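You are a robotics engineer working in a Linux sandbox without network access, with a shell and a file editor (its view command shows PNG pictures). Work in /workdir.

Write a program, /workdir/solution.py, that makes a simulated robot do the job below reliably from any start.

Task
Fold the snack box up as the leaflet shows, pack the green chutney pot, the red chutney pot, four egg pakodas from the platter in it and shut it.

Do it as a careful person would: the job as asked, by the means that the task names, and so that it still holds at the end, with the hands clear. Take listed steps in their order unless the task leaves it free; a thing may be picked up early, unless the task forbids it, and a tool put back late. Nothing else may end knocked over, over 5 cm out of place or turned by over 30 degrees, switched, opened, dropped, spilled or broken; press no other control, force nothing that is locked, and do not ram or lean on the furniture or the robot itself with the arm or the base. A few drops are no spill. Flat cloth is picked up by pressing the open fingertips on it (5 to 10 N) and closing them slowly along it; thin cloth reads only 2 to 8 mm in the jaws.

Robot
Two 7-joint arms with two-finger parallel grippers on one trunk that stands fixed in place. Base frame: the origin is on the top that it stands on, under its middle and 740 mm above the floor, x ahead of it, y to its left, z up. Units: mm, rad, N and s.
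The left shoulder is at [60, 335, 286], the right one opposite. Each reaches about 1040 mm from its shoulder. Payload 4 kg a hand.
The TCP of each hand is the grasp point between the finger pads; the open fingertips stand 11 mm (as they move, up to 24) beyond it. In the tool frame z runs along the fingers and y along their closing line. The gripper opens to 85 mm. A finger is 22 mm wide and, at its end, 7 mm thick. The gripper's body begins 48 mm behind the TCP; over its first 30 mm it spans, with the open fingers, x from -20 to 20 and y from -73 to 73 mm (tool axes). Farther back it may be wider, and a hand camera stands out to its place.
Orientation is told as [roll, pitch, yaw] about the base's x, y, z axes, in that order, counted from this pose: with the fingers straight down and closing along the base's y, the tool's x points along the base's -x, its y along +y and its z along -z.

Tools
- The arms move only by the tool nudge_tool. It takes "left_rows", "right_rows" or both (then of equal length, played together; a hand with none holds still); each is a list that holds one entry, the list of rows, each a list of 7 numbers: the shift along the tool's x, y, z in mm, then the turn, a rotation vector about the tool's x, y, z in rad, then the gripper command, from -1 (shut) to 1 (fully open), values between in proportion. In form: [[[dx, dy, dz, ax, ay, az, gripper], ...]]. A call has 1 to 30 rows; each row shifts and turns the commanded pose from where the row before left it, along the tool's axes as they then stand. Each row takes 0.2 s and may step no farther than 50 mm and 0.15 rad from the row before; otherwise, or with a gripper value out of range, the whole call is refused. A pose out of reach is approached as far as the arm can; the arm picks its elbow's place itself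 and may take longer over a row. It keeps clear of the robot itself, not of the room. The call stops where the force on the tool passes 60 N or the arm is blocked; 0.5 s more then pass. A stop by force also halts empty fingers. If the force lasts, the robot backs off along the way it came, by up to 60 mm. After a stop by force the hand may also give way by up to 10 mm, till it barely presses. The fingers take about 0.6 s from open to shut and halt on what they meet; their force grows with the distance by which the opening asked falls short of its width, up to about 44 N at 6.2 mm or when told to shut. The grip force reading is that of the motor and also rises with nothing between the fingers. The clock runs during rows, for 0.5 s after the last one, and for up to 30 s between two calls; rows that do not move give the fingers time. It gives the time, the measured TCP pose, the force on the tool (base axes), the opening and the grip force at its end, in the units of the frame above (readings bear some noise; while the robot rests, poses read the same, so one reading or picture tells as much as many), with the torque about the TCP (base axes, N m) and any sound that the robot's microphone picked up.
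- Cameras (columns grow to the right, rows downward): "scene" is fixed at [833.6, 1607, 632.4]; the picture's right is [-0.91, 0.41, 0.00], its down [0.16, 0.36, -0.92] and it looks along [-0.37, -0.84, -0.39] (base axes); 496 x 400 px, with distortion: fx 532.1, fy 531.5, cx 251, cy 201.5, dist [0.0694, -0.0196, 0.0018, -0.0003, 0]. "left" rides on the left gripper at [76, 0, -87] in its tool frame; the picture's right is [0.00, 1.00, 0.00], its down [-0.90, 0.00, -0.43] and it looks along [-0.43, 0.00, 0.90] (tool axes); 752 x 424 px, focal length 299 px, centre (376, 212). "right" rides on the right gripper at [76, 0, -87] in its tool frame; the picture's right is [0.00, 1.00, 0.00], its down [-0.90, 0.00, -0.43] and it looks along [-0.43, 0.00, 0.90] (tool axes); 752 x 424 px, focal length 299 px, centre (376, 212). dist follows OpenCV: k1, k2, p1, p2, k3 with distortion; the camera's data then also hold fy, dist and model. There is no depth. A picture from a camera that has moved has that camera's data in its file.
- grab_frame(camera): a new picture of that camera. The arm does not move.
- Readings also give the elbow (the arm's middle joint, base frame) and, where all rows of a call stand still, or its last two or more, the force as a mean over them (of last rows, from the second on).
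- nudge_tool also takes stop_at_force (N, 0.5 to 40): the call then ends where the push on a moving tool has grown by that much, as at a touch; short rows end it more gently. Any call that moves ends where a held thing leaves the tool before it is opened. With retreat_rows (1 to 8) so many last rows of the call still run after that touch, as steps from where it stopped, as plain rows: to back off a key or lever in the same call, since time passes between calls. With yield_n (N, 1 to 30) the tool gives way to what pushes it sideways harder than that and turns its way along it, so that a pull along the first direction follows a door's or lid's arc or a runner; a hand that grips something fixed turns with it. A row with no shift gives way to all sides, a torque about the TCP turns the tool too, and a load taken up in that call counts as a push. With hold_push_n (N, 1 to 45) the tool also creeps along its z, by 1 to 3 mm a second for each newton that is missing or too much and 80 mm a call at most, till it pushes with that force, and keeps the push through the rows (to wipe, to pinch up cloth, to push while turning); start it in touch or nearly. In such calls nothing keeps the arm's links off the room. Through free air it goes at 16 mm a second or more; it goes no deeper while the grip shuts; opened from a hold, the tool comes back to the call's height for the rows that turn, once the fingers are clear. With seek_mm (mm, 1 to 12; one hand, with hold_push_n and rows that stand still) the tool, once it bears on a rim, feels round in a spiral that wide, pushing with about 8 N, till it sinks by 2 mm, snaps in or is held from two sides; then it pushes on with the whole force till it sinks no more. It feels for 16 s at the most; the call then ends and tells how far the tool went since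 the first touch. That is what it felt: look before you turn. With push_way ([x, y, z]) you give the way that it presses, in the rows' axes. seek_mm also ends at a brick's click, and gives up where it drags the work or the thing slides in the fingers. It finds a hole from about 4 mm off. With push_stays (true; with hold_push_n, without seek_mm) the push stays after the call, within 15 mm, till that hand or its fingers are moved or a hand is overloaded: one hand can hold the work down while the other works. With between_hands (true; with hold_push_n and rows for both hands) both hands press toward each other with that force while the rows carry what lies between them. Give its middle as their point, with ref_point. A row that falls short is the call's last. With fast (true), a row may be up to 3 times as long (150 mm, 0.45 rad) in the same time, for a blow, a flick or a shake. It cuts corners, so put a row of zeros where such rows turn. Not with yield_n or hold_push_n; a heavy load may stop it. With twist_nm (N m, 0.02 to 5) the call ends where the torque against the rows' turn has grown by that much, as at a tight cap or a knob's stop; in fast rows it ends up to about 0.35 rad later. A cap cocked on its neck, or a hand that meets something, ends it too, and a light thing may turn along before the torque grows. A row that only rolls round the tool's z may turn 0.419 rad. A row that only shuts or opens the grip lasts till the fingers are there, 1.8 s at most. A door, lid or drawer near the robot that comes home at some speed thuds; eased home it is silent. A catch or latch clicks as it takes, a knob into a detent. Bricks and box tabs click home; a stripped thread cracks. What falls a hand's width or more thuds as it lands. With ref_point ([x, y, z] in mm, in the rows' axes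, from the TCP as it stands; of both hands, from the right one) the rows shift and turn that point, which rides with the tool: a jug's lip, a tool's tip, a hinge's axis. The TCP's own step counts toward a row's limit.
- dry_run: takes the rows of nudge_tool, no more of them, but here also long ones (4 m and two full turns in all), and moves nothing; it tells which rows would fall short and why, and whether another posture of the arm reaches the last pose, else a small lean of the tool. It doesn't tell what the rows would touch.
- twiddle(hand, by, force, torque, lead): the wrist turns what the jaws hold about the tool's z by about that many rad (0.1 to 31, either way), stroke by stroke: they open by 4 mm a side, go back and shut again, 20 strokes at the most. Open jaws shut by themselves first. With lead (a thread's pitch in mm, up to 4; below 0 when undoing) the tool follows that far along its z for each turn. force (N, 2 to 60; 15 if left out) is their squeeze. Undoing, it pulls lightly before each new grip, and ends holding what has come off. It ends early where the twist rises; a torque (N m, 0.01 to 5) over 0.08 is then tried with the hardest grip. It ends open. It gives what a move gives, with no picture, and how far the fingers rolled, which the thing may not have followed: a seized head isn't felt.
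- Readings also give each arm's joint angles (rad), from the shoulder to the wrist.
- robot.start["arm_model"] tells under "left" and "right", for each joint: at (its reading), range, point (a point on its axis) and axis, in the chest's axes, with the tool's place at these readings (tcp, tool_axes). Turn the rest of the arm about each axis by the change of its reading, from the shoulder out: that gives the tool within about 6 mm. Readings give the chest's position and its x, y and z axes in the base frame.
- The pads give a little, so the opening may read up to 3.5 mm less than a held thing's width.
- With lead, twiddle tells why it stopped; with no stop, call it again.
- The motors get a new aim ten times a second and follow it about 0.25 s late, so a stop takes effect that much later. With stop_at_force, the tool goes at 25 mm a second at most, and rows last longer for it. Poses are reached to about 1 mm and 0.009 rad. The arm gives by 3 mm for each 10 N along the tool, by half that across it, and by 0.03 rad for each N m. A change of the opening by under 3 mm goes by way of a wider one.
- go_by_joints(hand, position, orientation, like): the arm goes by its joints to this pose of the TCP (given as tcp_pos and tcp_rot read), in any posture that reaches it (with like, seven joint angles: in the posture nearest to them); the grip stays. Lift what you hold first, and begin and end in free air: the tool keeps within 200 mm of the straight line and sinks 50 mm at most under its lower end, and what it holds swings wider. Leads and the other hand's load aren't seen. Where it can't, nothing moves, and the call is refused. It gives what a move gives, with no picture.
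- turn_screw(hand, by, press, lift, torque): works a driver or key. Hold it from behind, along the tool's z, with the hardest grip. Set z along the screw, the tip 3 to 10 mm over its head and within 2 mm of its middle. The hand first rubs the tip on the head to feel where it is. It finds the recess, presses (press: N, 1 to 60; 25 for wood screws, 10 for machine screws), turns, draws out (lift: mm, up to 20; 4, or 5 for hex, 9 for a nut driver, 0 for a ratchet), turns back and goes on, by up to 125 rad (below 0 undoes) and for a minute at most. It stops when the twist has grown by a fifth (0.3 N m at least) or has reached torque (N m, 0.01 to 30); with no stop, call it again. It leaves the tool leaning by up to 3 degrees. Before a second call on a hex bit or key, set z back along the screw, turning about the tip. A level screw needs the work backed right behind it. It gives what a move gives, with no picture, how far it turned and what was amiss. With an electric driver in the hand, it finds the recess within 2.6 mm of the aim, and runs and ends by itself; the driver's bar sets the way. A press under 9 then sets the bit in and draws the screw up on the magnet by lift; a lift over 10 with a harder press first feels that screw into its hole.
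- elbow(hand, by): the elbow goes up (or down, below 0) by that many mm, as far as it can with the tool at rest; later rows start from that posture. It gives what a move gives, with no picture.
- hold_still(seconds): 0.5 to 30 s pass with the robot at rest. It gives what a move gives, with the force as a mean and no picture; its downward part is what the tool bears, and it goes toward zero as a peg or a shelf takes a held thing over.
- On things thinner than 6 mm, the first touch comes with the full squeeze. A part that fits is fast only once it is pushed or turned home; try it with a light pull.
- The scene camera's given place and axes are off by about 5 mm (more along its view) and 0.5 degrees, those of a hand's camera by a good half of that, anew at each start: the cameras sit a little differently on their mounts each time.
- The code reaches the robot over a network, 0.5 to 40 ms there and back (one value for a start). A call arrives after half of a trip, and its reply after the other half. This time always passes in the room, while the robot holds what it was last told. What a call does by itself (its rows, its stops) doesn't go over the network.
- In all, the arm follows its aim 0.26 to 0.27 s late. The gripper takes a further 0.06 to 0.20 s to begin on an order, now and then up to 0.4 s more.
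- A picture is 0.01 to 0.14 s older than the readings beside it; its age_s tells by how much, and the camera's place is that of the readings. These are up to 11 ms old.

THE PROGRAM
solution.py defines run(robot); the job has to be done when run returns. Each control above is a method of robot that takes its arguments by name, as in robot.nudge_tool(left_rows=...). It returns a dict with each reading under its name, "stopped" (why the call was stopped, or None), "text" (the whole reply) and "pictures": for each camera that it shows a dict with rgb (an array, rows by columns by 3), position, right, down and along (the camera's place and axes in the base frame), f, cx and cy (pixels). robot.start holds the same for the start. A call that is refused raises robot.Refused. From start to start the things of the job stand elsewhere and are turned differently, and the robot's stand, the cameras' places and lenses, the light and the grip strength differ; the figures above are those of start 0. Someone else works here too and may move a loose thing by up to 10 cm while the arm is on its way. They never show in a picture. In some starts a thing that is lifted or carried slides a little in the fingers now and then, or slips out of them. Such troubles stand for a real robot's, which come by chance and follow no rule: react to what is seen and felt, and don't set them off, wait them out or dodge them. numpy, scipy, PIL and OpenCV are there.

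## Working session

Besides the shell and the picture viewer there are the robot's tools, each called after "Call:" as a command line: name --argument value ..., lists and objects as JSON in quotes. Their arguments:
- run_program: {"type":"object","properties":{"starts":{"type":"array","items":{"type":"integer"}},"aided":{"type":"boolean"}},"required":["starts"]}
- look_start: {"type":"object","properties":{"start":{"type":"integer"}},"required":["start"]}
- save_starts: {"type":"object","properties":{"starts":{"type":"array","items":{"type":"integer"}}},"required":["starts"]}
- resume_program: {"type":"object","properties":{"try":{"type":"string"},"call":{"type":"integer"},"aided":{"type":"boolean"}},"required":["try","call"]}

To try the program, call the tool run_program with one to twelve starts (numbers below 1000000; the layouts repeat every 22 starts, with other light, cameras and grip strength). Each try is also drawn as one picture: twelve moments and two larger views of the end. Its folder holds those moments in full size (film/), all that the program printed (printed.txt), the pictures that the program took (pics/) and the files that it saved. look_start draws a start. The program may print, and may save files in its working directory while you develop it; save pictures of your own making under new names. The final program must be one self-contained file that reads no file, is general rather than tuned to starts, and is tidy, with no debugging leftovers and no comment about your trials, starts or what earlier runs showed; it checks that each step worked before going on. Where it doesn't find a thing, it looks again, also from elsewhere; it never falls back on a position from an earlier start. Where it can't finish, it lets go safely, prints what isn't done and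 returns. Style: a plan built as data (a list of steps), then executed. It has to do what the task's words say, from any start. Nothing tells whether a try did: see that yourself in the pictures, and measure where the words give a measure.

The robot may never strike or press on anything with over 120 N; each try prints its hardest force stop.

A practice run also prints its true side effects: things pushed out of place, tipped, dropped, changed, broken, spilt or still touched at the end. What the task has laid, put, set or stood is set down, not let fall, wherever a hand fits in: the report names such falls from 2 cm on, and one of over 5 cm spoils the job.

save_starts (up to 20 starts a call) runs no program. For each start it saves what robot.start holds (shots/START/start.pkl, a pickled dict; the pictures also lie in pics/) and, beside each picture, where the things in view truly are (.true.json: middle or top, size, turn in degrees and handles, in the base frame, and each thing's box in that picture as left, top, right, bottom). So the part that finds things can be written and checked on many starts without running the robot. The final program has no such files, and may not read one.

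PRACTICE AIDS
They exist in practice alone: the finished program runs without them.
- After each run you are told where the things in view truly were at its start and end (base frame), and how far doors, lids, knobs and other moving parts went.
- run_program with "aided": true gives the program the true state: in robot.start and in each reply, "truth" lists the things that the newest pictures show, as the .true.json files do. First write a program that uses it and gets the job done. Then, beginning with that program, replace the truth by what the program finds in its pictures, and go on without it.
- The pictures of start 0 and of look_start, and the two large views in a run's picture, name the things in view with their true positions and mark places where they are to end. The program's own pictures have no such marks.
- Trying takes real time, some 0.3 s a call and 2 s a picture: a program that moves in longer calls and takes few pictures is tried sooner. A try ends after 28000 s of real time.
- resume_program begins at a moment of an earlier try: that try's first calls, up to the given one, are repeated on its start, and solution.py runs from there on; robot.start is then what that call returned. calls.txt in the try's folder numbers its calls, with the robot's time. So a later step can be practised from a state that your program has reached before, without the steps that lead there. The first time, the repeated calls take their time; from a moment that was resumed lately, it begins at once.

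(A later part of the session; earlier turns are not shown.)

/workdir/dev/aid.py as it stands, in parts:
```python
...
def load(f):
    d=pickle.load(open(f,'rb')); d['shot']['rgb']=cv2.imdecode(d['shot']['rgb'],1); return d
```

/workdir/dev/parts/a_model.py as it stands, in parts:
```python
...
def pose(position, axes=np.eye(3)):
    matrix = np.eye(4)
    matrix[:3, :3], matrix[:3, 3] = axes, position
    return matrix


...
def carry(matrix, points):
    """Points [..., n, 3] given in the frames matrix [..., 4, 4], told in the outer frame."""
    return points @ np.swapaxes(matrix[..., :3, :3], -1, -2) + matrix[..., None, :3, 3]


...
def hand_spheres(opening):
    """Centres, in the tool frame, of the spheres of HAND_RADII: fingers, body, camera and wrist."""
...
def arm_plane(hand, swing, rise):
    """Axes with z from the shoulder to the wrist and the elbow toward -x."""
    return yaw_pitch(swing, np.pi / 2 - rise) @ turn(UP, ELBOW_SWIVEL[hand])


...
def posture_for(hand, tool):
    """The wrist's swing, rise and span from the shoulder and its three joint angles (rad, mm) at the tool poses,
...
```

```bash
cd /workdir; sed -n '14,200p' runs/062_start13/log.txt | cut -c1-170 | awk 'NR<20 || (NR>62 && NR<135)'
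```

```text
#19 t50 nudg5 | R -40,0,26 F-0,1,1 w50 g0 de34 
#20 t52 nudg8 | L -45,63,246 F-0,-0,-0 w85 g0 de6 | R -24,-207,241 F-0,0,-0 w50 g0 de26 
@22 move 280,427,19:  t52 [95s]
#23 t60 nudg12 | L -1,49,75 F-0,1,0 w50 g0 de75 | R 1,-156,73 F-0,0,0 w0 g17 de3 
#26 t62 nudg4 | L 1,51,6 F1,1,6 w50 g1 de76 
#27 t64 nudg5 | L 1,51,5 F-0,-7,37 w56 g13 de78 
#28 t70 nudg30 | L 2,56,5 F-1,-0,37 w57 g13 de79 | R 0,-66,27 F-4,-10,9 w0 g11 de7 
#29 t71 nudg1 | L 2,56,5 F0,0,36 w57 g13 de79 | R 0,-63,24 F-6,-13,12 w0 g11 de4 
#30 t72 nudg1 | L 1,56,5 F-2,1,7 w51 g1 de79 | R 2,-61,26 F-1,-2,4 w0 g17 de3 stopped in row 1 (left hand): the force on the tool passed its limit at 60 N (the readings a
#31 t73 nudg2 | L 1,56,5 F-2,1,7 w51 g1 de80 | R 1,-61,68 F-0,-0,-0 w0 g17 de3  stops so far: 1, the hardest at 60 N
#32 t74 nudg3 | L 0,50,81 F1,-1,0 w50 g0 de78  stops so far: 1, the hardest at 60 N
#33 t77 nudg13 | L -13,11,237 F-1,-0,-0 w50 g0 de33 | R -13,-207,238 F-1,-0,-1 w0 g17 de16  stops so far: 1, the hardest at 60 N
@35 recover: lfe-12/0 lw76 lbe-12/0 t77 [145s]
#36 t84 nudg12 | L -1,158,74 F-0,-0,-0 w0 g17 de128 | R 0,-50,73 F-0,0,-1 w50 g0 de13  stops so far: 1, the hardest at 60 N
#39 t86 nudg4 | R 0,-51,6 F-1,-1,3 w50 g1 de19  stops so far: 1, the hardest at 60 N
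#40 t87 nudg5 | R 0,-50,5 F-4,-1,31 w55 g10 de20  stops so far: 1, the hardest at 60 N
#41 t94 nudg30 | L 1,65,27 F-2,6,16 w0 g11 de123 | R 1,-52,5 F-6,-2,38 w57 g14 de17  stops so far: 1, the hardest at 60 N
#42 t94 nudg1 | L 1,62,24 F-3,5,24 w0 g11 de123 | R 1,-52,5 F-5,-3,38 w57 g14 de17  stops so far: 1, the hardest at 60 N
#43 t95 nudg1 | L 1,58,16 F-2,7,29 w0 g11 de121 | R 1,-52,5 F-6,-2,38 w57 g15 de18  stops so far: 1, the hardest at 60 N
#99 t212 nudg4 | R -27,-25,6 F-1,-1,3 w50 g1 de92  stops so far: 1, the hardest at 60 N
#100 t214 nudg5 | R -27,-25,5 F-4,-1,31 w55 g10 de94  stops so far: 1, the hardest at 60 N
#101 t220 nudg30 | L 129,-25,17 F3,1,2 w0 g12 de267 | R -27,-24,5 F-7,-2,39 w57 g17 de94  stops so far: 1, the hardest at 60 N
#102 t222 nudg5 | L 181,-24,73 F-1,0,-1 w0 g17 de263 | R -27,-24,5 F-7,-3,38 w57 g14 de98  stops so far: 1, the hardest at 60 N
#103 t223 nudg3 | R -27,-34,27 F1,-0,0 w53 g0 de84 stopped in row 3 (right hand): the held thing left the tool; the commanded pose is now the measured one stops so far: 1
#104 t224 nudg2 | R -26,-25,84 F1,-1,-1 w50 g0 de75  stops so far: 1, the hardest at 60 N
#105 t227 nudg9 | L 76,-68,240 F-0,-0,-0 w0 g17 de74 | R -149,-206,159 F-1,-1,0 w50 g0 de145  stops so far: 1, the hardest at 60 N
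@107 iw: iw76 t227 [493s]
#108 t230 nudg9 | L 198,-21,72 F-1,-0,1 w0 g17 de265 | R -29,-25,73 F0,0,0 w50 g0 de83  stops so far: 1, the hardest at 60 N
#111 t232 nudg4 | R -26,-25,6 F1,-1,3 w50 g0 de90  stops so far: 1, the hardest at 60 N
#112 t234 nudg5 | R -25,-25,5 F-5,-3,31 w55 g10 de93  stops so far: 1, the hardest at 60 N
#113 t240 nudg26 | L 103,-19,41 F16,1,-5 w0 g11 de270 | R -26,-24,5 F-8,-6,36 w56 g12 de94  stops so far: 1, the hardest at 60 N
#114 t240 nudg1 | L 99,-18,41 F27,5,-9 w0 g11 de268 | R -30,-23,5 F-15,-8,39 w56 g11 de94  stops so far: 1, the hardest at 60 N
#115 t249 hold0 | L 97,-18,41 F22,5,-7 w0 g11 de269 | R -32,-23,5 F-16,-9,38 w56 g11 de91  stops so far: 1, the hardest at 60 N
#116 t251 nudg6 | L 164,-21,73 F1,0,0 w0 g17 de268 | R -29,-23,5 F-8,-0,35 w56 g11 de88  stops so far: 1, the hardest at 60 N
#117 t252 nudg3 | R -24,-37,20 F0,1,3 w65 g0 de91 stopped in row 3 (right hand): the held thing left the tool; the commanded pose is now the measured one stops so far: 1,
#118 t253 nudg2 | R -28,-27,78 F-1,-0,-1 w50 g0 de74  stops so far: 1, the hardest at 60 N
#119 t254 nudg5 | L 63,-12,269 F-0,0,-1 w0 g17 de231 | R -100,-137,160 F-0,0,-0 w50 g0 de90  stops so far: 1, the hardest at 60 N
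#122 t255 nudg1 | L 66,-9,283 F-1,-0,0 w0 g17 de222  stops so far: 1, the hardest at 60 N
#123 t256 nudg1 | R -96,-134,175 F-0,-0,-0 w50 g0 de87  stops so far: 1, the hardest at 60 N
#124 t258 nudg3 | L 9,-14,239 F-0,-1,0 w0 g17 de253 | R -145,-199,239 F-1,0,-0 w50 g0 de120  stops so far: 1, the hardest at 60 N
@126 recover: fw51 lw86/89 t258 [578s]
@126 fw:  t258 [578s]
#127 t261 nudg10 | L 126,23,90 F1,1,-1 w57 g0 de145 | R -43,-21,79 F-0,-1,0 w0 g15 de89  stops so far: 1, the hardest at 60 N
#130 t263 nudg4 | R -45,-21,9 F-2,-2,5 w0 g11 de98  stops so far: 1, the hardest at 60 N
#131 t264 nudg5 | R -45,-21,9 F-4,-1,25 w0 g11 de98  stops so far: 1, the hardest at 60 N
#132 t268 nudg17 | L 84,22,28 F-5,-1,10 w20 g17 de137 | R -45,-21,9 F-5,0,26 w0 g11 de98  stops so far: 1, the hardest at 60 N
#133 t271 nudg3 | R -45,-26,65 F0,-0,0 w0 g15 de89  stops so far: 1, the hardest at 60 N
#134 t272 nudg1 | R -46,-21,84 F-1,-0,-0 w0 g15 de88  stops so far: 1, the hardest at 60 N
#135 t274 nudg3 | R 87,-41,88 F0,1,0 w0 g15 de44  stops so far: 1, the hardest at 60 N
#136 t275 nudg3 | R 87,-42,66 F0,-0,3 w0 g15 de46  stops so far: 1, the hardest at 60 N
#137 t276 nudg5 | R 87,-43,65 F-1,4,28 w0 g16 de50  stops so far: 1, the hardest at 60 N
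#138 t278 nudg4 | L 89,22,25 F4,2,1 w10 g6 de141 | R 86,-43,65 F-4,4,34 w0 g15 de54  stops so far: 1, the hardest at 60 N
#139 t280 nudg4 | L 89,22,24 F5,1,0 w10 g11 de141 | R 85,-43,62 F-6,2,37 w0 g15 de51  heard: click, click stops so far: 1, the hardest at 60 N
#140 t282 nudg4 | L 89,22,26 F-0,0,1 w34 g0 de141 | R 87,-43,60 F-4,5,35 w0 g14 de53  stops so far: 1, the hardest at 60 N
#141 t283 nudg2 | R 87,-50,60 F-0,3,10 w0 g15 de38  stops so far: 1, the hardest at 60 N
#142 t284 nudg1 | R 90,-47,79 F1,1,0 w0 g15 de40  stops so far: 1, the hardest at 60 N
#143 t286 nudg2 | L 85,22,80 F-1,0,0 w34 g0 de146  stops so far: 1, the hardest at 60 N
#144 t288 nudg6 | L 29,-13,197 F1,-0,-0 w34 g0 de261 | R -16,-205,237 F-0,-0,1 w0 g15 de28  stops so far: 1, the hardest at 60 N
@146 fw: iw90/95 wt90/85 fw90 rfe90 lfe90 lw89 t288 [654s]
#147 t306 nudg5 | L 43,86,73 F1,1,0 w32 g0 de314 | R -261,-218,155 F-0,-0,-2 w0 g15 de172  stops so far: 1, the hardest at 60 N
#149 t307 nudg4 | L 43,86,29 F-0,0,0 w32 g0 de315  stops so far: 1, the hardest at 60 N
#150 t309 nudg4 | L 43,86,29 F-0,1,1 w3 g17 de312  stops so far: 1, the hardest at 60 N
#151 t315 nudg30 | L 92,-73,30 F-0,-0,-0 w3 g16 de357  stops so far: 1, the hardest at 60 N
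#152 t319 nudg17 | L -67,-264,31 F-0,-1,-2 w3 g17 de361  stops so far: 1, the hardest at 60 N
#153 t321 nudg6 | L 42,87,74 F0,0,1 w18 g0 de363  stops so far: 1, the hardest at 60 N
#154 t326 nudg17 | L -565,-141,153 F-0,0,0 w18 g0 de269 | R -50,-62,179 F0,-0,0 w0 g15 de77  stops so far: 1, the hardest at 60 N
@156 move 249,222,-112:  t326 [744s]
#157 t330 nudg12 | L -114,112,72 F-1,-0,-0 w36 g0 de408 | R 27,-25,75 F0,-1,0 w50 g0 de153  stops so far: 1, the hardest at 60 N
#160 t332 nudg4 | R 27,-25,6 F1,-0,4 w50 g0 de159  stops so far: 1, the hardest at 60 N
#161 t333 nudg5 | R 27,-24,5 F1,-2,23 w53 g6 de162  stops so far: 1, the hardest at 60 N
#162 t340 nudg30 | L -68,59,32 F3,-1,0 w3 g16 de302 | R 27,-24,5 F1,-1,22 w53 g6 de162  stops so far: 1, the hardest at 60 N
#163 t341 nudg2 | L -61,66,32 F3,-1,1 w3 g16 de288 | R 27,-24,5 F2,-1,21 w53 g6 de162  stops so far: 1, the hardest at 60 N
#164 t350 hold0 | L -61,66,32 F2,-2,0 w3 g16 de288 | R 27,-24,5 F2,-1,21 w53 g6 de162  stops so far: 1, the hardest at 60 N
#165 t354 nudg13 | L -94,54,74 F-0,0,-0 w24 g0 de346 | R 27,-24,5 F-0,-1,22 w53 g6 de162  stops so far: 1, the hardest at 60 N
#166 t355 nudg3 | R 28,-26,11 F-1,-0,2 w50 g0 de159 stopped in row 3 (right hand): the held thing left the tool; the commanded pose is now the measured one stops so far: 
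#167 t356 nudg2 | R 29,-24,79 F-1,1,-1 w50 g0 de158  stops so far: 1, the hardest at 60 N
#168 t359 nudg9 | L -507,32,157 F-0,1,-1 w24 g0 de292 | R -23,-39,247 F1,0,-0 w50 g0 de67  stops so far: 1, the hardest at 60 N
@170 rbe: rbe80 t359 [822s]
#171 t372 nudg18 | L -7,116,92 F0,1,0 w32 g0 de329 | R 127,-103,179 F0,-1,-0 w50 g0 de198  left hand out of reach, approached as far as the arm can: row 16 (row 16: joint
#173 t373 nudg4 | L -9,117,77 F0,-0,0 w32 g0 de341  left hand out of reach, approached as far as the arm can: row 2 (row 2: joint 1 at its end (1 is at the shoulder); sho
#174 t375 nudg4 | L -9,117,76 F-1,-0,1 w0 g17 de341  stops so far: 1, the hardest at 60 N
#175 t376 nudg1 | L -8,117,92 F-0,-0,-1 w0 g17 de337  stops so far: 1, the hardest at 60 N
#176 t376 nudg1 | R 127,-103,194 F-0,0,-0 w50 g0 de194  stops so far: 1, the hardest at 60 N
#177 t382 nudg19 | L -563,-147,159 F-0,1,0 w0 g18 de295 | R -52,-65,181 F0,0,-1 w50 g0 de84  stops so far: 1, the hardest at 60 N
@179 recover:  t382 [864s]
#180 t397 nudg21 | L -19,110,85 F-1,0,-1 w32 g0 de360 | R 128,-53,158 F0,1,-0 w50 g0 de205  left hand out of reach, approached as far as the arm can: row 20 (row 20: join
#182 t399 nudg4 | L -22,112,63 F-0,0,0 w32 g0 de369  left hand out of reach, approached as far as the arm can: row 3 (row 3: joint 1 at its end (1 is at the shoulder); sh
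#183 t400 nudg4 | L -22,113,63 F-0,-0,0 w0 g17 de365  stops so far: 1, the hardest at 60 N
#184 t401 nudg1 | L -21,113,77 F-0,-0,-0 w0 g17 de349  stops so far: 1, the hardest at 60 N
#185 t402 nudg1 | R 128,-53,172 F1,-0,-0 w50 g0 de203  stops so far: 1, the hardest at 60 N
#186 t407 nudg20 | L -562,-149,158 F-0,0,0 w0 g17 de302 | R -50,-65,181 F0,0,-1 w50 g0 de83  stops so far: 1, the hardest at 60 N
```

```bash
cd /workdir && grep '^@' runs/062_start3/log.txt | sed 's/:.* t/ t/' | tr '\n' ' '; cat dev/swivel.py; cat > /tmp/a.py <<'EOF'
exec(open('/workdir/dev/lib.py').read())
def logs(run):
    f=open(f'/workdir/runs/{run}/log.pkl','rb'); out=[]
    while True:
        try: out.append(pickle.load(f))
        except EOFError: return out
def swivel(r,h):
    R=Rotation.from_euler('xyz',r[h+'_tcp_rot']).as_matrix()@DOWN_POSE; p=posture_for(h,pose(r[h+'_tcp_pos'],R))[0]
    e=arm_plane(h,p[0],p[1]).T@(np.array(r[h+'_elbow'])-SHOULDER[h]); return np.degrees(np.arctan2(-e[1],-e[0])),p
last=None
for r in logs('062_start13'):
    s,p=swivel(r,'left')
    if last is None or abs(s-last)>9: print(r['n'],round(s),np.round(r['left_joint angles'],1).tolist(),np.round(p,1).tolist(),round(r['left_elbow'][2])); last=s
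s=pickle.load(open('shots/13/start.pkl','rb')); print([j['range'] for j in s['arm_model']['left']['joints']] if 'joints' in s['arm_model']['left'] else s['arm_model']['left'].keys())
EOF
python /tmp/a.py
```

```text
@8 cal t21 [28s] @14 cal t30 [42s] @22 move 285,368,54 t58 [96s] @41 recover t93 [162s] @49 move 264,374,51 t118 [212s] @64 lw t153 [281s] @73 move 363,331,26 t173 [321s] @90 rw t205 [400s] @104 rfe t237 [481s] @118 lfe t268 [550s] @134 iw t294 [612s] @155 recover t327 [699s] @169 fw t354 [767s] @202 recover t396 [871s] @227 recover t428 [947s] @255 fw t466 [1040s] @264 move 446,372,-14 t488 [1088s] @283 recover t524 [1176s] @283 rbe t524 [1176s] @302 recover t561 [1270s] @302 lbe t561 [1270s] @311 move 507,348,-15 t583 [1316s] @325 lwg t614 [1391s] @341 rwg t645 [1470s] @353 recover t663 [1519s] @368 lf t688 [1581s] @382 bw t714 [1637s] @396 p t733 [1672s] @410 p t750 [1703s] @424 p t770 [1739s] @439 p t791 [1775s] @453 p t809 [1809s] @468 p t827 [1841s] @477 move 296,453,-56 t852 [1891s] @496 recover t887 [2001s] @515 recover t923 [2105s] @534 recover t958 [2198s] @553 recover t995 [2291s] exec(open('/workdir/dev/lib.py').read())
def logs(run):
    out=[]
    with open(f'/workdir/runs/{run}/log.pkl','rb') as f:
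        while 1:
            try: out.append(pickle.load(f))
            except EOFError: return out
def swivel(r,h):
    R=Rotation.from_euler('xyz',r[h+'_tcp_rot']).as_matrix()@DOWN_POSE
    p=posture_for(h,pose(r[h+'_tcp_pos'],R))[0]
    e=yaw_pitch(p[0],np.pi/2-p[1]).T@(np.array(r[h+'_elbow'])-SHOULDER[h])
    return np.degrees(np.arctan2(-e[1],-e[0])),p
if __name__=='__main__':
  for run in sys.argv[2:]:
    last=None
    for r in logs(run):
        s=[swivel(r,h)[0] for h in HANDS]
        if last is None or np.abs(np.subtract(s,last)).max()>float(sys.argv[1]):
            print(run[:3],round(r['clock']),'L%.0f R%.0f'%tuple(s),'Rq',np.round(r['right_joint angles'],1),'elb',np.round(r['right_elbow']),'tcp',np.round(r['right_tcp_pos']),'span',round(swivel(r,'right')[1][2])); last=s
1 15 [-0.2, 0.5, 0.5, 1.5, -0.3, 1.2, -2.4] [0.5, 0.5, 553.0, 0.0, 1.2, -2.6] 653
3 0 [0.1, 0.0, 0.6, 2.4, 0.0, 0.8, -2.7] [0.5, 0.7, 298.6, 0.1, 0.8, -2.7] 706
5 28 [-1.3, 0.4, 1.2, 2.0, -0.4, 1.6, -2.4] [2.2, 0.5, 411.7, -0.3, 1.4, -2.8] 666
7 3 [-1.0, 0.1, 0.4, 2.3, -0.3, 1.1, 0.0] [1.3, 0.6, 310.7, -0.2, 1.1, -0.1] 702
23 14 [-0.4, 0.4, 0.6, 2.3, -0.7, 0.8, -0.3] [0.9, 0.4, 305.8, -0.4, 0.6, -0.7] 670
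33 -6 [-0.1, -0.2, 0.4, 2.2, -0.0, 1.1, 1.6] [0.6, 0.9, 362.1, -0.1, 1.1, 1.7] 698
36 24 [-0.3, 0.6, 0.8, 2.1, -0.4, 0.8, -0.6] [0.9, 0.3, 379.7, 0.1, 0.8, -1.2] 636
48 -10 [0.8, -0.1, 0.9, 2.1, 0.2, 1.2, -2.1] [0.2, 0.8, 392.4, 0.1, 1.2, -1.9] 704
51 11 [-0.4, 0.4, 0.5, 2.4, -0.7, 0.7, -0.4] [0.8, 0.4, 299.0, -0.4, 0.6, -0.7] 674
64 -1 [-0.5, -0.0, 0.2, 2.3, -0.1, 0.9, 1.8] [0.6, 0.8, 326.3, -0.1, 0.9, 1.8] 706
67 17 [-0.2, 0.5, 0.6, 2.1, -0.4, 0.6, -0.1] [0.6, 0.3, 389.5, 0.2, 0.6, -0.6] 646
72 -14 [-1.0, 0.6, -0.4, 2.2, 0.2, 0.5, 2.2] [0.7, 0.2, 348.3, -0.2, 0.5, 2.6] 642
75 -5 [-0.7, 0.4, -0.1, 2.1, 0.1, 0.6, 1.6] [0.6, 0.3, 369.4, -0.0, 0.6, 1.7] 668
78 44 [1.2, 0.5, 2.0, 2.0, -0.4, 1.3, -1.2] [0.2, 0.8, 401.8, 0.1, 1.2, -1.9] 650
81 -50 [2.1, -0.9, 1.8, 2.1, 1.0, 0.9, -0.3] [0.2, 0.3, 380.9, -0.2, 0.6, 0.8] 559
86 -11 [2.6, -0.5, 2.7, 2.3, 0.7, 0.5, -2.9] [0.1, 0.2, 332.4, 0.2, 0.4, -2.5] 649
90 -20 [2.3, -0.5, 2.4, 2.2, 0.6, 0.7, -2.0] [0.2, 0.3, 360.7, 0.0, 0.6, -1.5] 654
93 -90 [1.4, -1.0, 0.9, 2.1, 0.7, 1.7, 0.4] [0.7, 0.9, 387.1, -0.1, 1.2, 1.8] 507
96 -56 [2.1, -1.0, 1.9, 1.8, 1.0, 1.2, -0.9] [0.3, 0.2, 478.2, 0.0, 0.8, -0.0] 512
105 -15 [1.9, -0.2, 1.9, 1.9, 0.3, 1.2, -2.2] [0.1, 0.7, 437.5, 0.1, 1.2, -2.0] 699
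108 -56 [2.0, -1.0, 1.9, 1.9, 1.1, 1.2, -0.9] [0.3, 0.3, 456.8, 0.0, 0.7, -0.0] 519
127 -34 [2.2, -0.9, 2.3, 1.5, 0.5, 1.5, -2.0] [0.4, 0.2, 537.8, 0.0, 1.4, -1.5] 542
144 -53 [1.7, -0.7, 1.5, 2.0, 0.6, 1.4, -1.0] [0.3, 0.6, 408.0, 0.0, 1.2, -0.2] 606
151 -71 [2.1, -1.2, 1.7, 2.2, 1.3, 1.3, -0.0] [0.1, 0.2, 349.8, 0.0, 0.4, 1.3] 449
157 -83 [2.4, -1.3, 1.4, 2.2, 1.2, 1.5, 1.3] [-0.1, 0.3, 363.1, 0.0, 0.6, 2.6] 413
162 -58 [2.5, -1.0, 1.8, 2.4, 1.3, 1.0, -1.8] [-0.2, 0.3, 288.9, -0.0, 0.3, -0.5] 524
165 -67 [2.3, -1.0, 1.5, 2.3, 1.1, 1.2, -0.9] [-0.2, 0.4, 309.0, 0.0, 0.5, 0.4] 509
168 -82 [1.8, -1.2, 1.5, 1.4, 1.2, 1.7, 0.4] [0.7, 0.4, 578.1, -0.0, 1.1, 1.2] 442
171 -67 [3.1, -1.1, 1.7, 2.1, 1.1, 1.7, -0.1] [-0.8, 0.3, 398.1, 0.4, 0.9, 0.7] 483
177 -83 [1.5, -1.2, 1.5, 1.4, 1.2, 1.7, 0.4] [1.1, 0.4, 577.7, 0.0, 1.1, 1.2] 439
184 -71 [3.1, -1.2, 1.6, 2.1, 1.2, 1.7, -0.2] [-0.8, 0.2, 389.8, 0.5, 0.8, 0.6] 454
186 -85 [1.5, -1.2, 1.4, 1.4, 1.3, 1.7, 0.4] [1.1, 0.4, 576.2, -0.0, 1.1, 1.2] 431
189 -70 [3.1, -1.2, 1.6, 2.1, 1.2, 1.7, -0.2] [-0.8, 0.3, 389.1, 0.4, 0.8, 0.7] 464
195 -84 [1.5, -1.2, 1.5, 1.4, 1.3, 1.7, 0.4] [1.0, 0.4, 578.0, 0.0, 1.1, 1.2] 430
198 -68 [3.1, -1.1, 1.6, 2.1, 1.2, 1.7, -0.2] [-0.8, 0.3, 386.1, 0.4, 0.8, 0.7] 476
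204 -80 [1.5, -1.2, 1.5, 1.4, 1.2, 1.7, 0.4] [1.0, 0.4, 580.1, 0.0, 1.2, 1.2] 447
207 -66 [3.1, -1.1, 1.7, 2.1, 1.1, 1.7, -0.1] [-0.8, 0.3, 392.1, 0.5, 0.9, 0.6] 485
dict_keys(['at', 'range', 'point', 'axis', 'slides', 'tcp', 'tool_axes'])
```

```bash
cd /workdir && cat > /tmp/a.py <<'EOF'
exec(open('/workdir/dev/swivel.py').read().split("if __name__")[0])
def T(r,h): return pose(r[h+'_tcp_pos'],Rotation.from_euler('xyz',r[h+'_tcp_rot']).as_matrix()@DOWN_POSE)
for run,ns in (('062_start13',(28,29,30)),('062_start3',(346,347,348))):
    for r in logs(run):
        if r['n'] in ns:
            S=[carry(T(r,h),hand_spheres(r[h+'_opening'])) for h in HANDS]
            d=np.linalg.norm(S[0][:,None]-S[1],axis=-1)-HAND_RADII[:,None]-HAND_RADII
            print(r['n'],round(d.min()),np.unravel_index(d.argmin(),d.shape),r['left_ft_force'],r['right_ft_force'],r['left_wrist_torque'],r['right_wrist_torque'])
            if r['stopped']: print(r['stopped'])
# least hand gap in all calls
for run in ('062_start13','062_start3','062_start4'):
    g=[]
    for r in logs(run):
        S=[carry(T(r,h),hand_spheres(r[h+'_opening'])) for h in HANDS]
        d=np.linalg.norm(S[0][:,None]-S[1],axis=-1)-HAND_RADII[:,None]-HAND_RADII; g.append((round(d.min()),r['n'],tuple(map(int,np.unravel_index(d.argmin(),d.shape)))))
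    print(sorted(g)[:12])
import pickle
print([(n,[round(s[h+'_joint angles'][1],2) for h in HANDS]) for n in range(22) for s in [pickle.load(open(f'shots/{n}/start.pkl','rb'))]])
EOF
python /tmp/a.py; sed -n '/^#34[1-9]/p' runs/062_start3/log.txt | cut -c1-150
```

```text
28 66 (np.int64(10), np.int64(10)) [-0.7, -0.5, 36.7] [-0.5, -11.1, 8.9] [0.17, 0.13, 0.28] [-0.17, 0.03, 0.02]
29 64 (np.int64(10), np.int64(10)) [0.3, 0.2, 36.1] [-1.8, -14.8, 12.0] [0.16, 0.12, 0.28] [-0.24, 0.04, -0.01]
30 61 (np.int64(10), np.int64(10)) [-2.6, 0.0, 6.8] [0.3, -2.5, 4.1] [0.01, 0.11, 0.02] [0.02, 0.0, -0.06]
stopped in row 1 (left hand): the force on the tool passed its limit at 60 N (the readings are from after the stop); the commanded pose is now the measured one
346 95 (np.int64(2), np.int64(3)) [-0.2, 0.2, 0.4] [-0.5, -4.1, 30.8] [0.0, 0.0, 0.0] [-0.19, 0.17, -0.01]
347 40 (np.int64(2), np.int64(3)) [-4.0, 2.0, 25.4] [1.3, -5.8, 40.0] [-0.26, -0.16, 0.04] [-0.38, -0.23, -0.06]
348 39 (np.int64(2), np.int64(3)) [-2.4, 0.0, 0.9] [0.3, -1.6, 5.0] [0.02, 0.03, -0.01] [-0.07, 0.1, 0.05]
stopped in row 1 (left hand): the force on the tool passed its limit at 60 N (the readings are from after the stop); the commanded pose is now the measured one
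[(-3, 88, (12, 11)), (-2, 87, (12, 11)), (24, 135, (10, 5)), (25, 86, (12, 12)), (30, 57, (10, 10)), (30, 58, (10, 10)), (31, 59, (10, 10)), (31, 60, (10, 10)), (31, 72, (12, 11)), (33, 73, (12, 11)), (33, 74, (12, 11)), (34, 142, (10, 5))]
[(1, 112, (12, 10)), (2, 111, (12, 10)), (3, 294, (3, 3)), (8, 293, (3, 3)), (12, 252, (10, 12)), (15, 219, (10, 12)), (17, 374, (3, 12)), (17, 375, (3, 12)), (20, 28, (5, 5)), (23, 29, (5, 5)), (23, 30, (5, 5)), (23, 194, (10, 12))]
[(17, 74, (10, 8)), (18, 81, (12, 14)), (18, 82, (12, 14)), (21, 87, (16, 16)), (21, 142, (11, 10)), (22, 183, (7, 12)), (22, 216, (12, 12)), (22, 225, (7, 3)), (22, 228, (7, 3)), (23, 78, (12, 10)), (23, 86, (16, 16)), (23, 129, (11, 10))]
[(0, [0.13, -0.39]), (1, [0.64, 0.42]), (2, [0.2, -0.63]), (3, [0.43, -0.53]), (4, [0.13, 0.36]), (5, [0.43, -0.39]), (6, [0.19, -0.68]), (7, [0.25, -0.58]), (8, [0.45, -0.58]), (9, [0.36, 0.47]), (10, [0.17, -0.76]), (11, [0.49, -0.39]), (12, [0.18, -0.76]), (13, [0.51, -0.45]), (14, [0.14, -0.39]), (15, [0.22, -0.68]), (16, [0.33, -0.58]), (17, [0.32, -0.53]), (18, [0.15, -0.45]), (19, [0.52, -0.53]), (20, [0.45, -0.39]), (21, [0.2, -0.67])]
#342 t649 nudg12 | L -380,-2,72 F-0,-0,-0 w0 g33 de34 | R -198,-2,75 F0,0,-0 w51 g0 de72 
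#345 t650 nudg4 | R -208,1,6 F2,-1,3 w51 g1 de79 
#346 t652 nudg5 | R -207,1,6 F1,-4,31 w53 g9 de87 
#347 t658 nudg30 | L -324,1,46 F-4,1,25 w0 g34 de31 | R -203,2,5 F3,-5,40 w54 g14 de87 
#348 t659 nudg1 | L -323,1,45 F-2,-1,1 w0 g32 de27 | R -204,2,6 F1,-1,5 w50 g1 de84 stopped in row 1 (left hand): the force on the tool passed its lim
#349 t660 nudg1 | L -321,-0,74 F1,-1,0 w0 g34 de28 | R -203,3,6 F1,-3,4 w50 g0 de84  stops so far: 1, the hardest at 60 N
```

```bash
cd /workdir && f(){ sed 's/ stops so far.*//; s/stopped in row \([0-9]*\) (\(.\).* the held thing left the tool.*/LT\1\2/; s/ de[0-9]*//g' $1 | awk -v a=$2 -v b=$3 '{n=substr($1,2)+0} n>=a && n<=b' | cut -c1-130; }; f runs/062_start4/log.txt 121 146; f runs/062_start4/log.txt 153 192;  echo; f runs/062_start3/log.txt 23 34; f runs/062_start3/log.txt 170 196; f runs/062_start3/log.txt 478 492
```

```text
#121 t272 nudg8 | L 128,23,88 F-1,-1,1 w55 g0 | R -46,-31,75 F-0,-1,1 w0 g19 
#124 t273 nudg4 | R -46,-31,5 F0,0,6 w0 g13 
#125 t274 nudg5 | R -46,-31,5 F-2,2,24 w0 g13 
#126 t279 nudg17 | L 83,19,33 F0,1,11 w21 g20 | R -46,-31,5 F-1,2,24 w0 g13 
#127 t280 nudg3 | R -45,-34,76 F1,-0,-0 w0 g18 
#128 t282 nudg3 | R 88,-64,86 F0,0,0 w0 g19 
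#129 t283 nudg3 | R 87,-64,63 F-2,1,9 w0 g18 
#130 t284 nudg5 | R 88,-64,62 F-5,9,36 w0 g18 
#131 t286 nudg4 | L 86,19,28 F3,-0,2 w11 g8 | R 87,-65,61 F-6,6,36 w0 g18 
#132 t287 nudg4 | L 86,19,28 F4,-1,2 w10 g13 | R 86,-66,60 F-9,6,36 w0 g19 
#133 t290 nudg4 | L 87,18,28 F0,0,2 w18 g5 | R 88,-66,57 F-6,6,36 w0 g19 
#134 t291 nudg4 | L 86,18,29 F-0,0,4 w17 g21 | R 87,-67,57 F-8,4,37 w0 g18 
#135 t293 nudg4 | L 87,18,29 F-1,0,3 w17 g21 | R 87,-67,57 F-7,4,36 w0 g19 
#136 t294 nudg4 | L 87,19,27 F1,-0,0 w18 g6 | R 88,-67,57 F-7,5,36 w0 g19 
#137 t296 nudg4 | L 86,19,28 F1,0,-1 w16 g18 | R 87,-67,57 F-7,5,36 w0 g19 
#138 t297 nudg4 | L 87,19,28 F2,-1,-0 w16 g4 | R 87,-67,57 F-7,4,37 w0 g18 
#139 t298 nudg4 | L 87,19,28 F0,-0,0 w16 g23 | R 87,-67,57 F-7,4,37 w0 g18 
#140 t300 nudg4 | L 87,19,28 F1,1,0 w17 g3 | R 88,-67,57 F-5,4,36 w0 g18 
#141 t301 nudg4 | L 86,19,28 F0,-1,0 w34 g0 | R 89,-68,57 F-4,4,35 w0 g19 
#142 t302 nudg2 | R 85,-62,71 F-0,0,0 w0 g19 
#143 t303 nudg1 | R 86,-65,83 F0,-0,0 w0 g18 
#144 t304 nudg2 | L 88,22,80 F-0,-0,-0 w34 g0 
#145 t309 nudg18 | L 89,-162,319 F0,-1,-1 w34 g0 | R -16,-17,254 F-0,-0,0 w0 g19 
#153 t314 nudg30 | L 113,-148,362 F-1,-0,-0 w56 g0 | R -46,-39,198 F1,-1,-0 w0 g19  left hand out of reach, approached as far as t
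#156 t316 nudg9 | R -11,-33,5 F-2,1,6 w0 g13 
#157 t318 nudg5 | R -12,-33,5 F-2,4,23 w0 g13 
#158 t325 nudg30 | L 82,24,27 F3,-0,1 w21 g2 | R -11,-33,5 F-2,4,23 w0 g13 LT30l
#159 t327 nudg4 | L 86,23,24 F3,3,4 w13 g4 | R -11,-33,5 F-2,2,24 w0 g13 
#160 t328 nudg3 | R -10,-33,73 F-1,0,-1 w0 g19 
#161 t329 nudg1 | R -10,-32,83 F-0,-0,-1 w0 g19 
#162 t330 nudg2 | R 87,-64,85 F0,0,1 w0 g19 
#163 t331 nudg3 | R 88,-64,61 F0,-2,3 w0 g18 
#164 t332 nudg5 | R 91,-65,59 F-0,8,37 w0 g19 
#165 t334 nudg4 | L 85,21,24 F1,-0,-1 w12 g11 | R 91,-65,59 F0,7,36 w0 g19 
#166 t336 nudg4 | L 85,21,24 F-0,-3,-1 w9 g16 | R 94,-68,53 F5,7,35 w0 g19 
#167 t337 nudg4 | L 85,22,24 F-0,0,-0 w14 g0 | R 94,-68,53 F7,6,35 w0 g19 
#168 t339 nudg4 | L 85,22,24 F-1,-1,0 w9 g9 | R 94,-68,53 F5,6,35 w0 g18 
#169 t340 nudg4 | L 85,21,24 F-1,-1,0 w9 g23 | R 94,-68,52 F6,4,35 w0 g19 
#170 t342 nudg4 | L 85,22,24 F-0,-0,0 w14 g0 | R 94,-68,52 F6,4,34 w0 g19  heard: click, click
#171 t343 nudg4 | L 85,22,25 F0,0,1 w34 g0 | R 94,-68,52 F5,3,36 w0 g18 
#172 t344 nudg2 | R 81,-64,69 F-1,-0,0 w0 g18 
#173 t345 nudg1 | R 88,-64,84 F1,1,1 w0 g19 
#174 t346 nudg2 | L 88,22,81 F-1,0,1 w34 g0 
#175 t348 nudg8 | L 246,17,157 F-1,-0,0 w34 g0 | R -18,-12,183 F-1,-1,1 w0 g19 
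@177 fw: fw90 wt80/85 iw100/95 rfe90 t348 [789s]
#178 t359 nudg10 | L 289,-179,158 F1,-0,-0 w34 g0 | R 88,40,75 F0,-0,0 w32 g0 
#180 t360 nudg4 | R 86,40,32 F-0,-1,1 w32 g0 
#181 t362 nudg4 | R 86,39,31 F-1,-1,-0 w10 g22 
#182 t367 nudg22 | R 301,-0,31 F-1,1,2 w10 g22 
#183 t369 nudg6 | R 87,41,74 F0,1,0 w18 g0 
#184 t371 nudg5 | R -68,64,245 F-0,-1,0 w18 g0 
@186 move 280,37,67: lfe90 t371 [836s]
#187 t373 nudg8 | L 50,-71,112 F0,0,-0 w50 g0 | R -87,96,132 F1,-0,-0 w36 g0  left hand out of reach, approached as far as the arm
#190 t374 nudg10 | L 50,-72,112 F-1,-0,0 w50 g0  left hand out of reach, approached as far as the arm can: row 1 (row 1: joint 5, 
#191 t375 nudg5 | L 53,-75,81 F-0,-1,-1 w50 g0 
#192 t376 nudg1 | L 53,-77,69 F0,-1,-1 w50 g0 | R -85,97,148 F-0,1,-0 w36 g0 

#23 t65 nudg6 | L 28,1,77 F0,-1,1 w50 g0 | R 23,-159,72 F-1,0,-0 w0 g34 
#26 t66 nudg4 | L 27,-2,8 F-2,1,7 w51 g1 
#27 t68 nudg5 | L 27,-2,8 F-6,-3,38 w52 g9 
#28 t74 nudg30 | L 28,-2,8 F-7,-1,37 w53 g9 | R 27,-57,20 F-1,0,1 w0 g34 
#29 t75 nudg1 | L 28,-2,8 F-6,-2,38 w53 g9 | R 23,-59,18 F-0,-1,1 w0 g33 
#30 t83 hold0 | L 28,-1,8 F-7,-1,39 w53 g9 | R 23,-59,17 F-0,0,0 w0 g34 
#31 t85 nudg5 | L 28,-1,8 F-6,-2,38 w53 g9 | R 24,-114,77 F-1,0,-0 w0 g34 
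#32 t86 nudg3 | L 29,1,12 F0,1,0 w50 g0 LT3l
#33 t87 nudg2 | L 30,-2,84 F0,-1,0 w50 g0 
#34 t91 nudg16 | L 25,16,250 F-1,-1,-1 w50 g0 | R -162,-150,156 F-0,1,-0 w0 g34 
#170 t357 nudg8 | L 128,22,95 F-0,1,-0 w56 g0 | R -44,-21,74 F0,0,-1 w0 g34 
#173 t358 nudg4 | R -44,-21,7 F-1,-1,2 w0 g32 
#174 t360 nudg5 | R -44,-21,7 F-7,-2,26 w0 g32 
#175 t364 nudg17 | L 85,24,30 F-1,-1,15 w17 g18 | R -44,-21,7 F-6,-1,26 w0 g32 
#176 t365 nudg3 | R -45,-25,63 F-0,1,-0 w0 g34 
#177 t366 nudg1 | R -45,-22,86 F0,-1,-1 w0 g34 
#178 t367 nudg3 | R 84,-40,85 F0,1,0 w0 g34 
#179 t368 nudg3 | R 90,-43,64 F0,-0,3 w0 g34 
#180 t370 nudg5 | R 96,-46,57 F6,5,22 w0 g34 
#181 t371 nudg4 | L 88,24,24 F4,-2,2 w10 g8 | R 96,-46,57 F1,3,34 w0 g33 
#182 t372 nudg4 | L 88,24,24 F4,-2,2 w9 g21 | R 96,-46,57 F1,2,36 w0 g34 
#183 t375 nudg4 | L 88,25,24 F-1,-1,0 w15 g1 | R 98,-47,55 F5,5,33 w0 g34 
#184 t377 nudg4 | L 88,25,24 F-1,0,1 w9 g27 | R 98,-47,55 F6,5,34 w0 g34 
#185 t378 nudg4 | L 88,25,24 F-1,-1,0 w9 g27 | R 98,-47,55 F5,6,33 w0 g34 
#186 t380 nudg4 | L 88,25,24 F-0,-1,-1 w15 g1 | R 98,-47,55 F5,5,32 w0 g34 
#187 t381 nudg4 | L 87,25,24 F-1,-0,1 w9 g16 | R 98,-47,55 F6,5,34 w0 g34 
#188 t383 nudg4 | L 87,25,24 F-1,1,-0 w14 g0 | R 98,-47,54 F5,6,33 w0 g33 
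#189 t384 nudg4 | L 87,25,23 F-1,-0,-1 w9 g43 | R 98,-47,54 F4,4,33 w0 g33 
#190 t386 nudg4 | L 88,26,24 F-0,0,0 w15 g0 | R 97,-48,54 F4,4,34 w0 g34 
#191 t388 nudg4 | L 88,26,25 F-1,-1,-1 w34 g0 | R 97,-48,54 F4,4,34 w0 g34 
#192 t389 nudg2 | R 82,-52,54 F4,-2,3 w0 g34 
#193 t390 nudg1 | R 85,-40,85 F0,0,0 w0 g34 
#194 t391 nudg2 | L 85,24,79 F-0,-0,-0 w34 g0 
#195 t394 nudg7 | L -18,-11,185 F1,-1,0 w34 g0 | R -73,-191,237 F0,-0,-0 w0 g34 
#478 t854 nudg7 | L -348,-1,129 F0,-0,0 w0 g30 | R 97,-32,79 F0,1,0 w0 g34 
#481 t855 nudg3 | R 95,-30,55 F0,-1,5 w0 g32 
#482 t857 nudg5 | R 96,-29,54 F0,-4,19 w0 g32 
#483 t863 nudg27 | L 2,-1,126 F-1,1,1 w0 g30 | R 97,-28,54 F1,-5,20 w0 g32 
#484 t864 nudg1 | R 101,-29,59 F0,-0,0 w0 g34 
#485 t870 nudg30 | L 23,1,75 F-0,1,1 w0 g32 | R 134,-32,91 F-0,0,1 w0 g34 
#486 t872 nudg4 | L 25,1,61 F0,1,15 w0 g32 | R 145,-31,101 F0,-0,1 w0 g33 
#487 t881 hold0 | L 24,1,60 F-0,0,12 w0 g32 | R 145,-31,101 F-0,1,0 w0 g34 
#488 t882 nudg3 | L 25,-0,105 F-0,-1,0 w0 g30 
#489 t884 nudg6 | L 57,27,265 F0,-1,0 w0 g30 | R 212,-93,238 F1,-0,-1 w0 g34 
#492 t885 nudg1 | L 76,25,278 F0,-0,-1 w0 g30 
```

```bash
cd /workdir; ls; wc -l dev/parts/*.py dev/*.py; ls runs | tail -12
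```

```text
dev
pics
runs
shots
solution.py
start0
   350 dev/parts/a_model.py
   359 dev/parts/b_strokes.py
   229 dev/parts/c_motion.py
   121 dev/parts/d_slide.py
    63 dev/parts/e_sight.py
   125 dev/parts/f_steps.py
   449 dev/parts/g_job.py
   111 dev/aid.py
     9 dev/angles.py
   112 dev/base.py
     8 dev/crops.py
    51 dev/fake.py
    36 dev/kin.py
    26 dev/lib.py
   164 dev/lid.py
    21 dev/ov.py
    29 dev/pack.py
    17 dev/s1.py
    17 dev/s2.py
    27 dev/s3.py
    17 dev/sheet.py
    15 dev/showlog.py
    19 dev/swivel.py
    29 dev/t1.py
    27 dev/t2.py
     4 dev/t3.py
  2435 total
056_start8
057_start8
058_start8
059_start8
060_start13
060_start3
060_start4
061_start13
061_start3
062_start13
062_start3
062_start4
```

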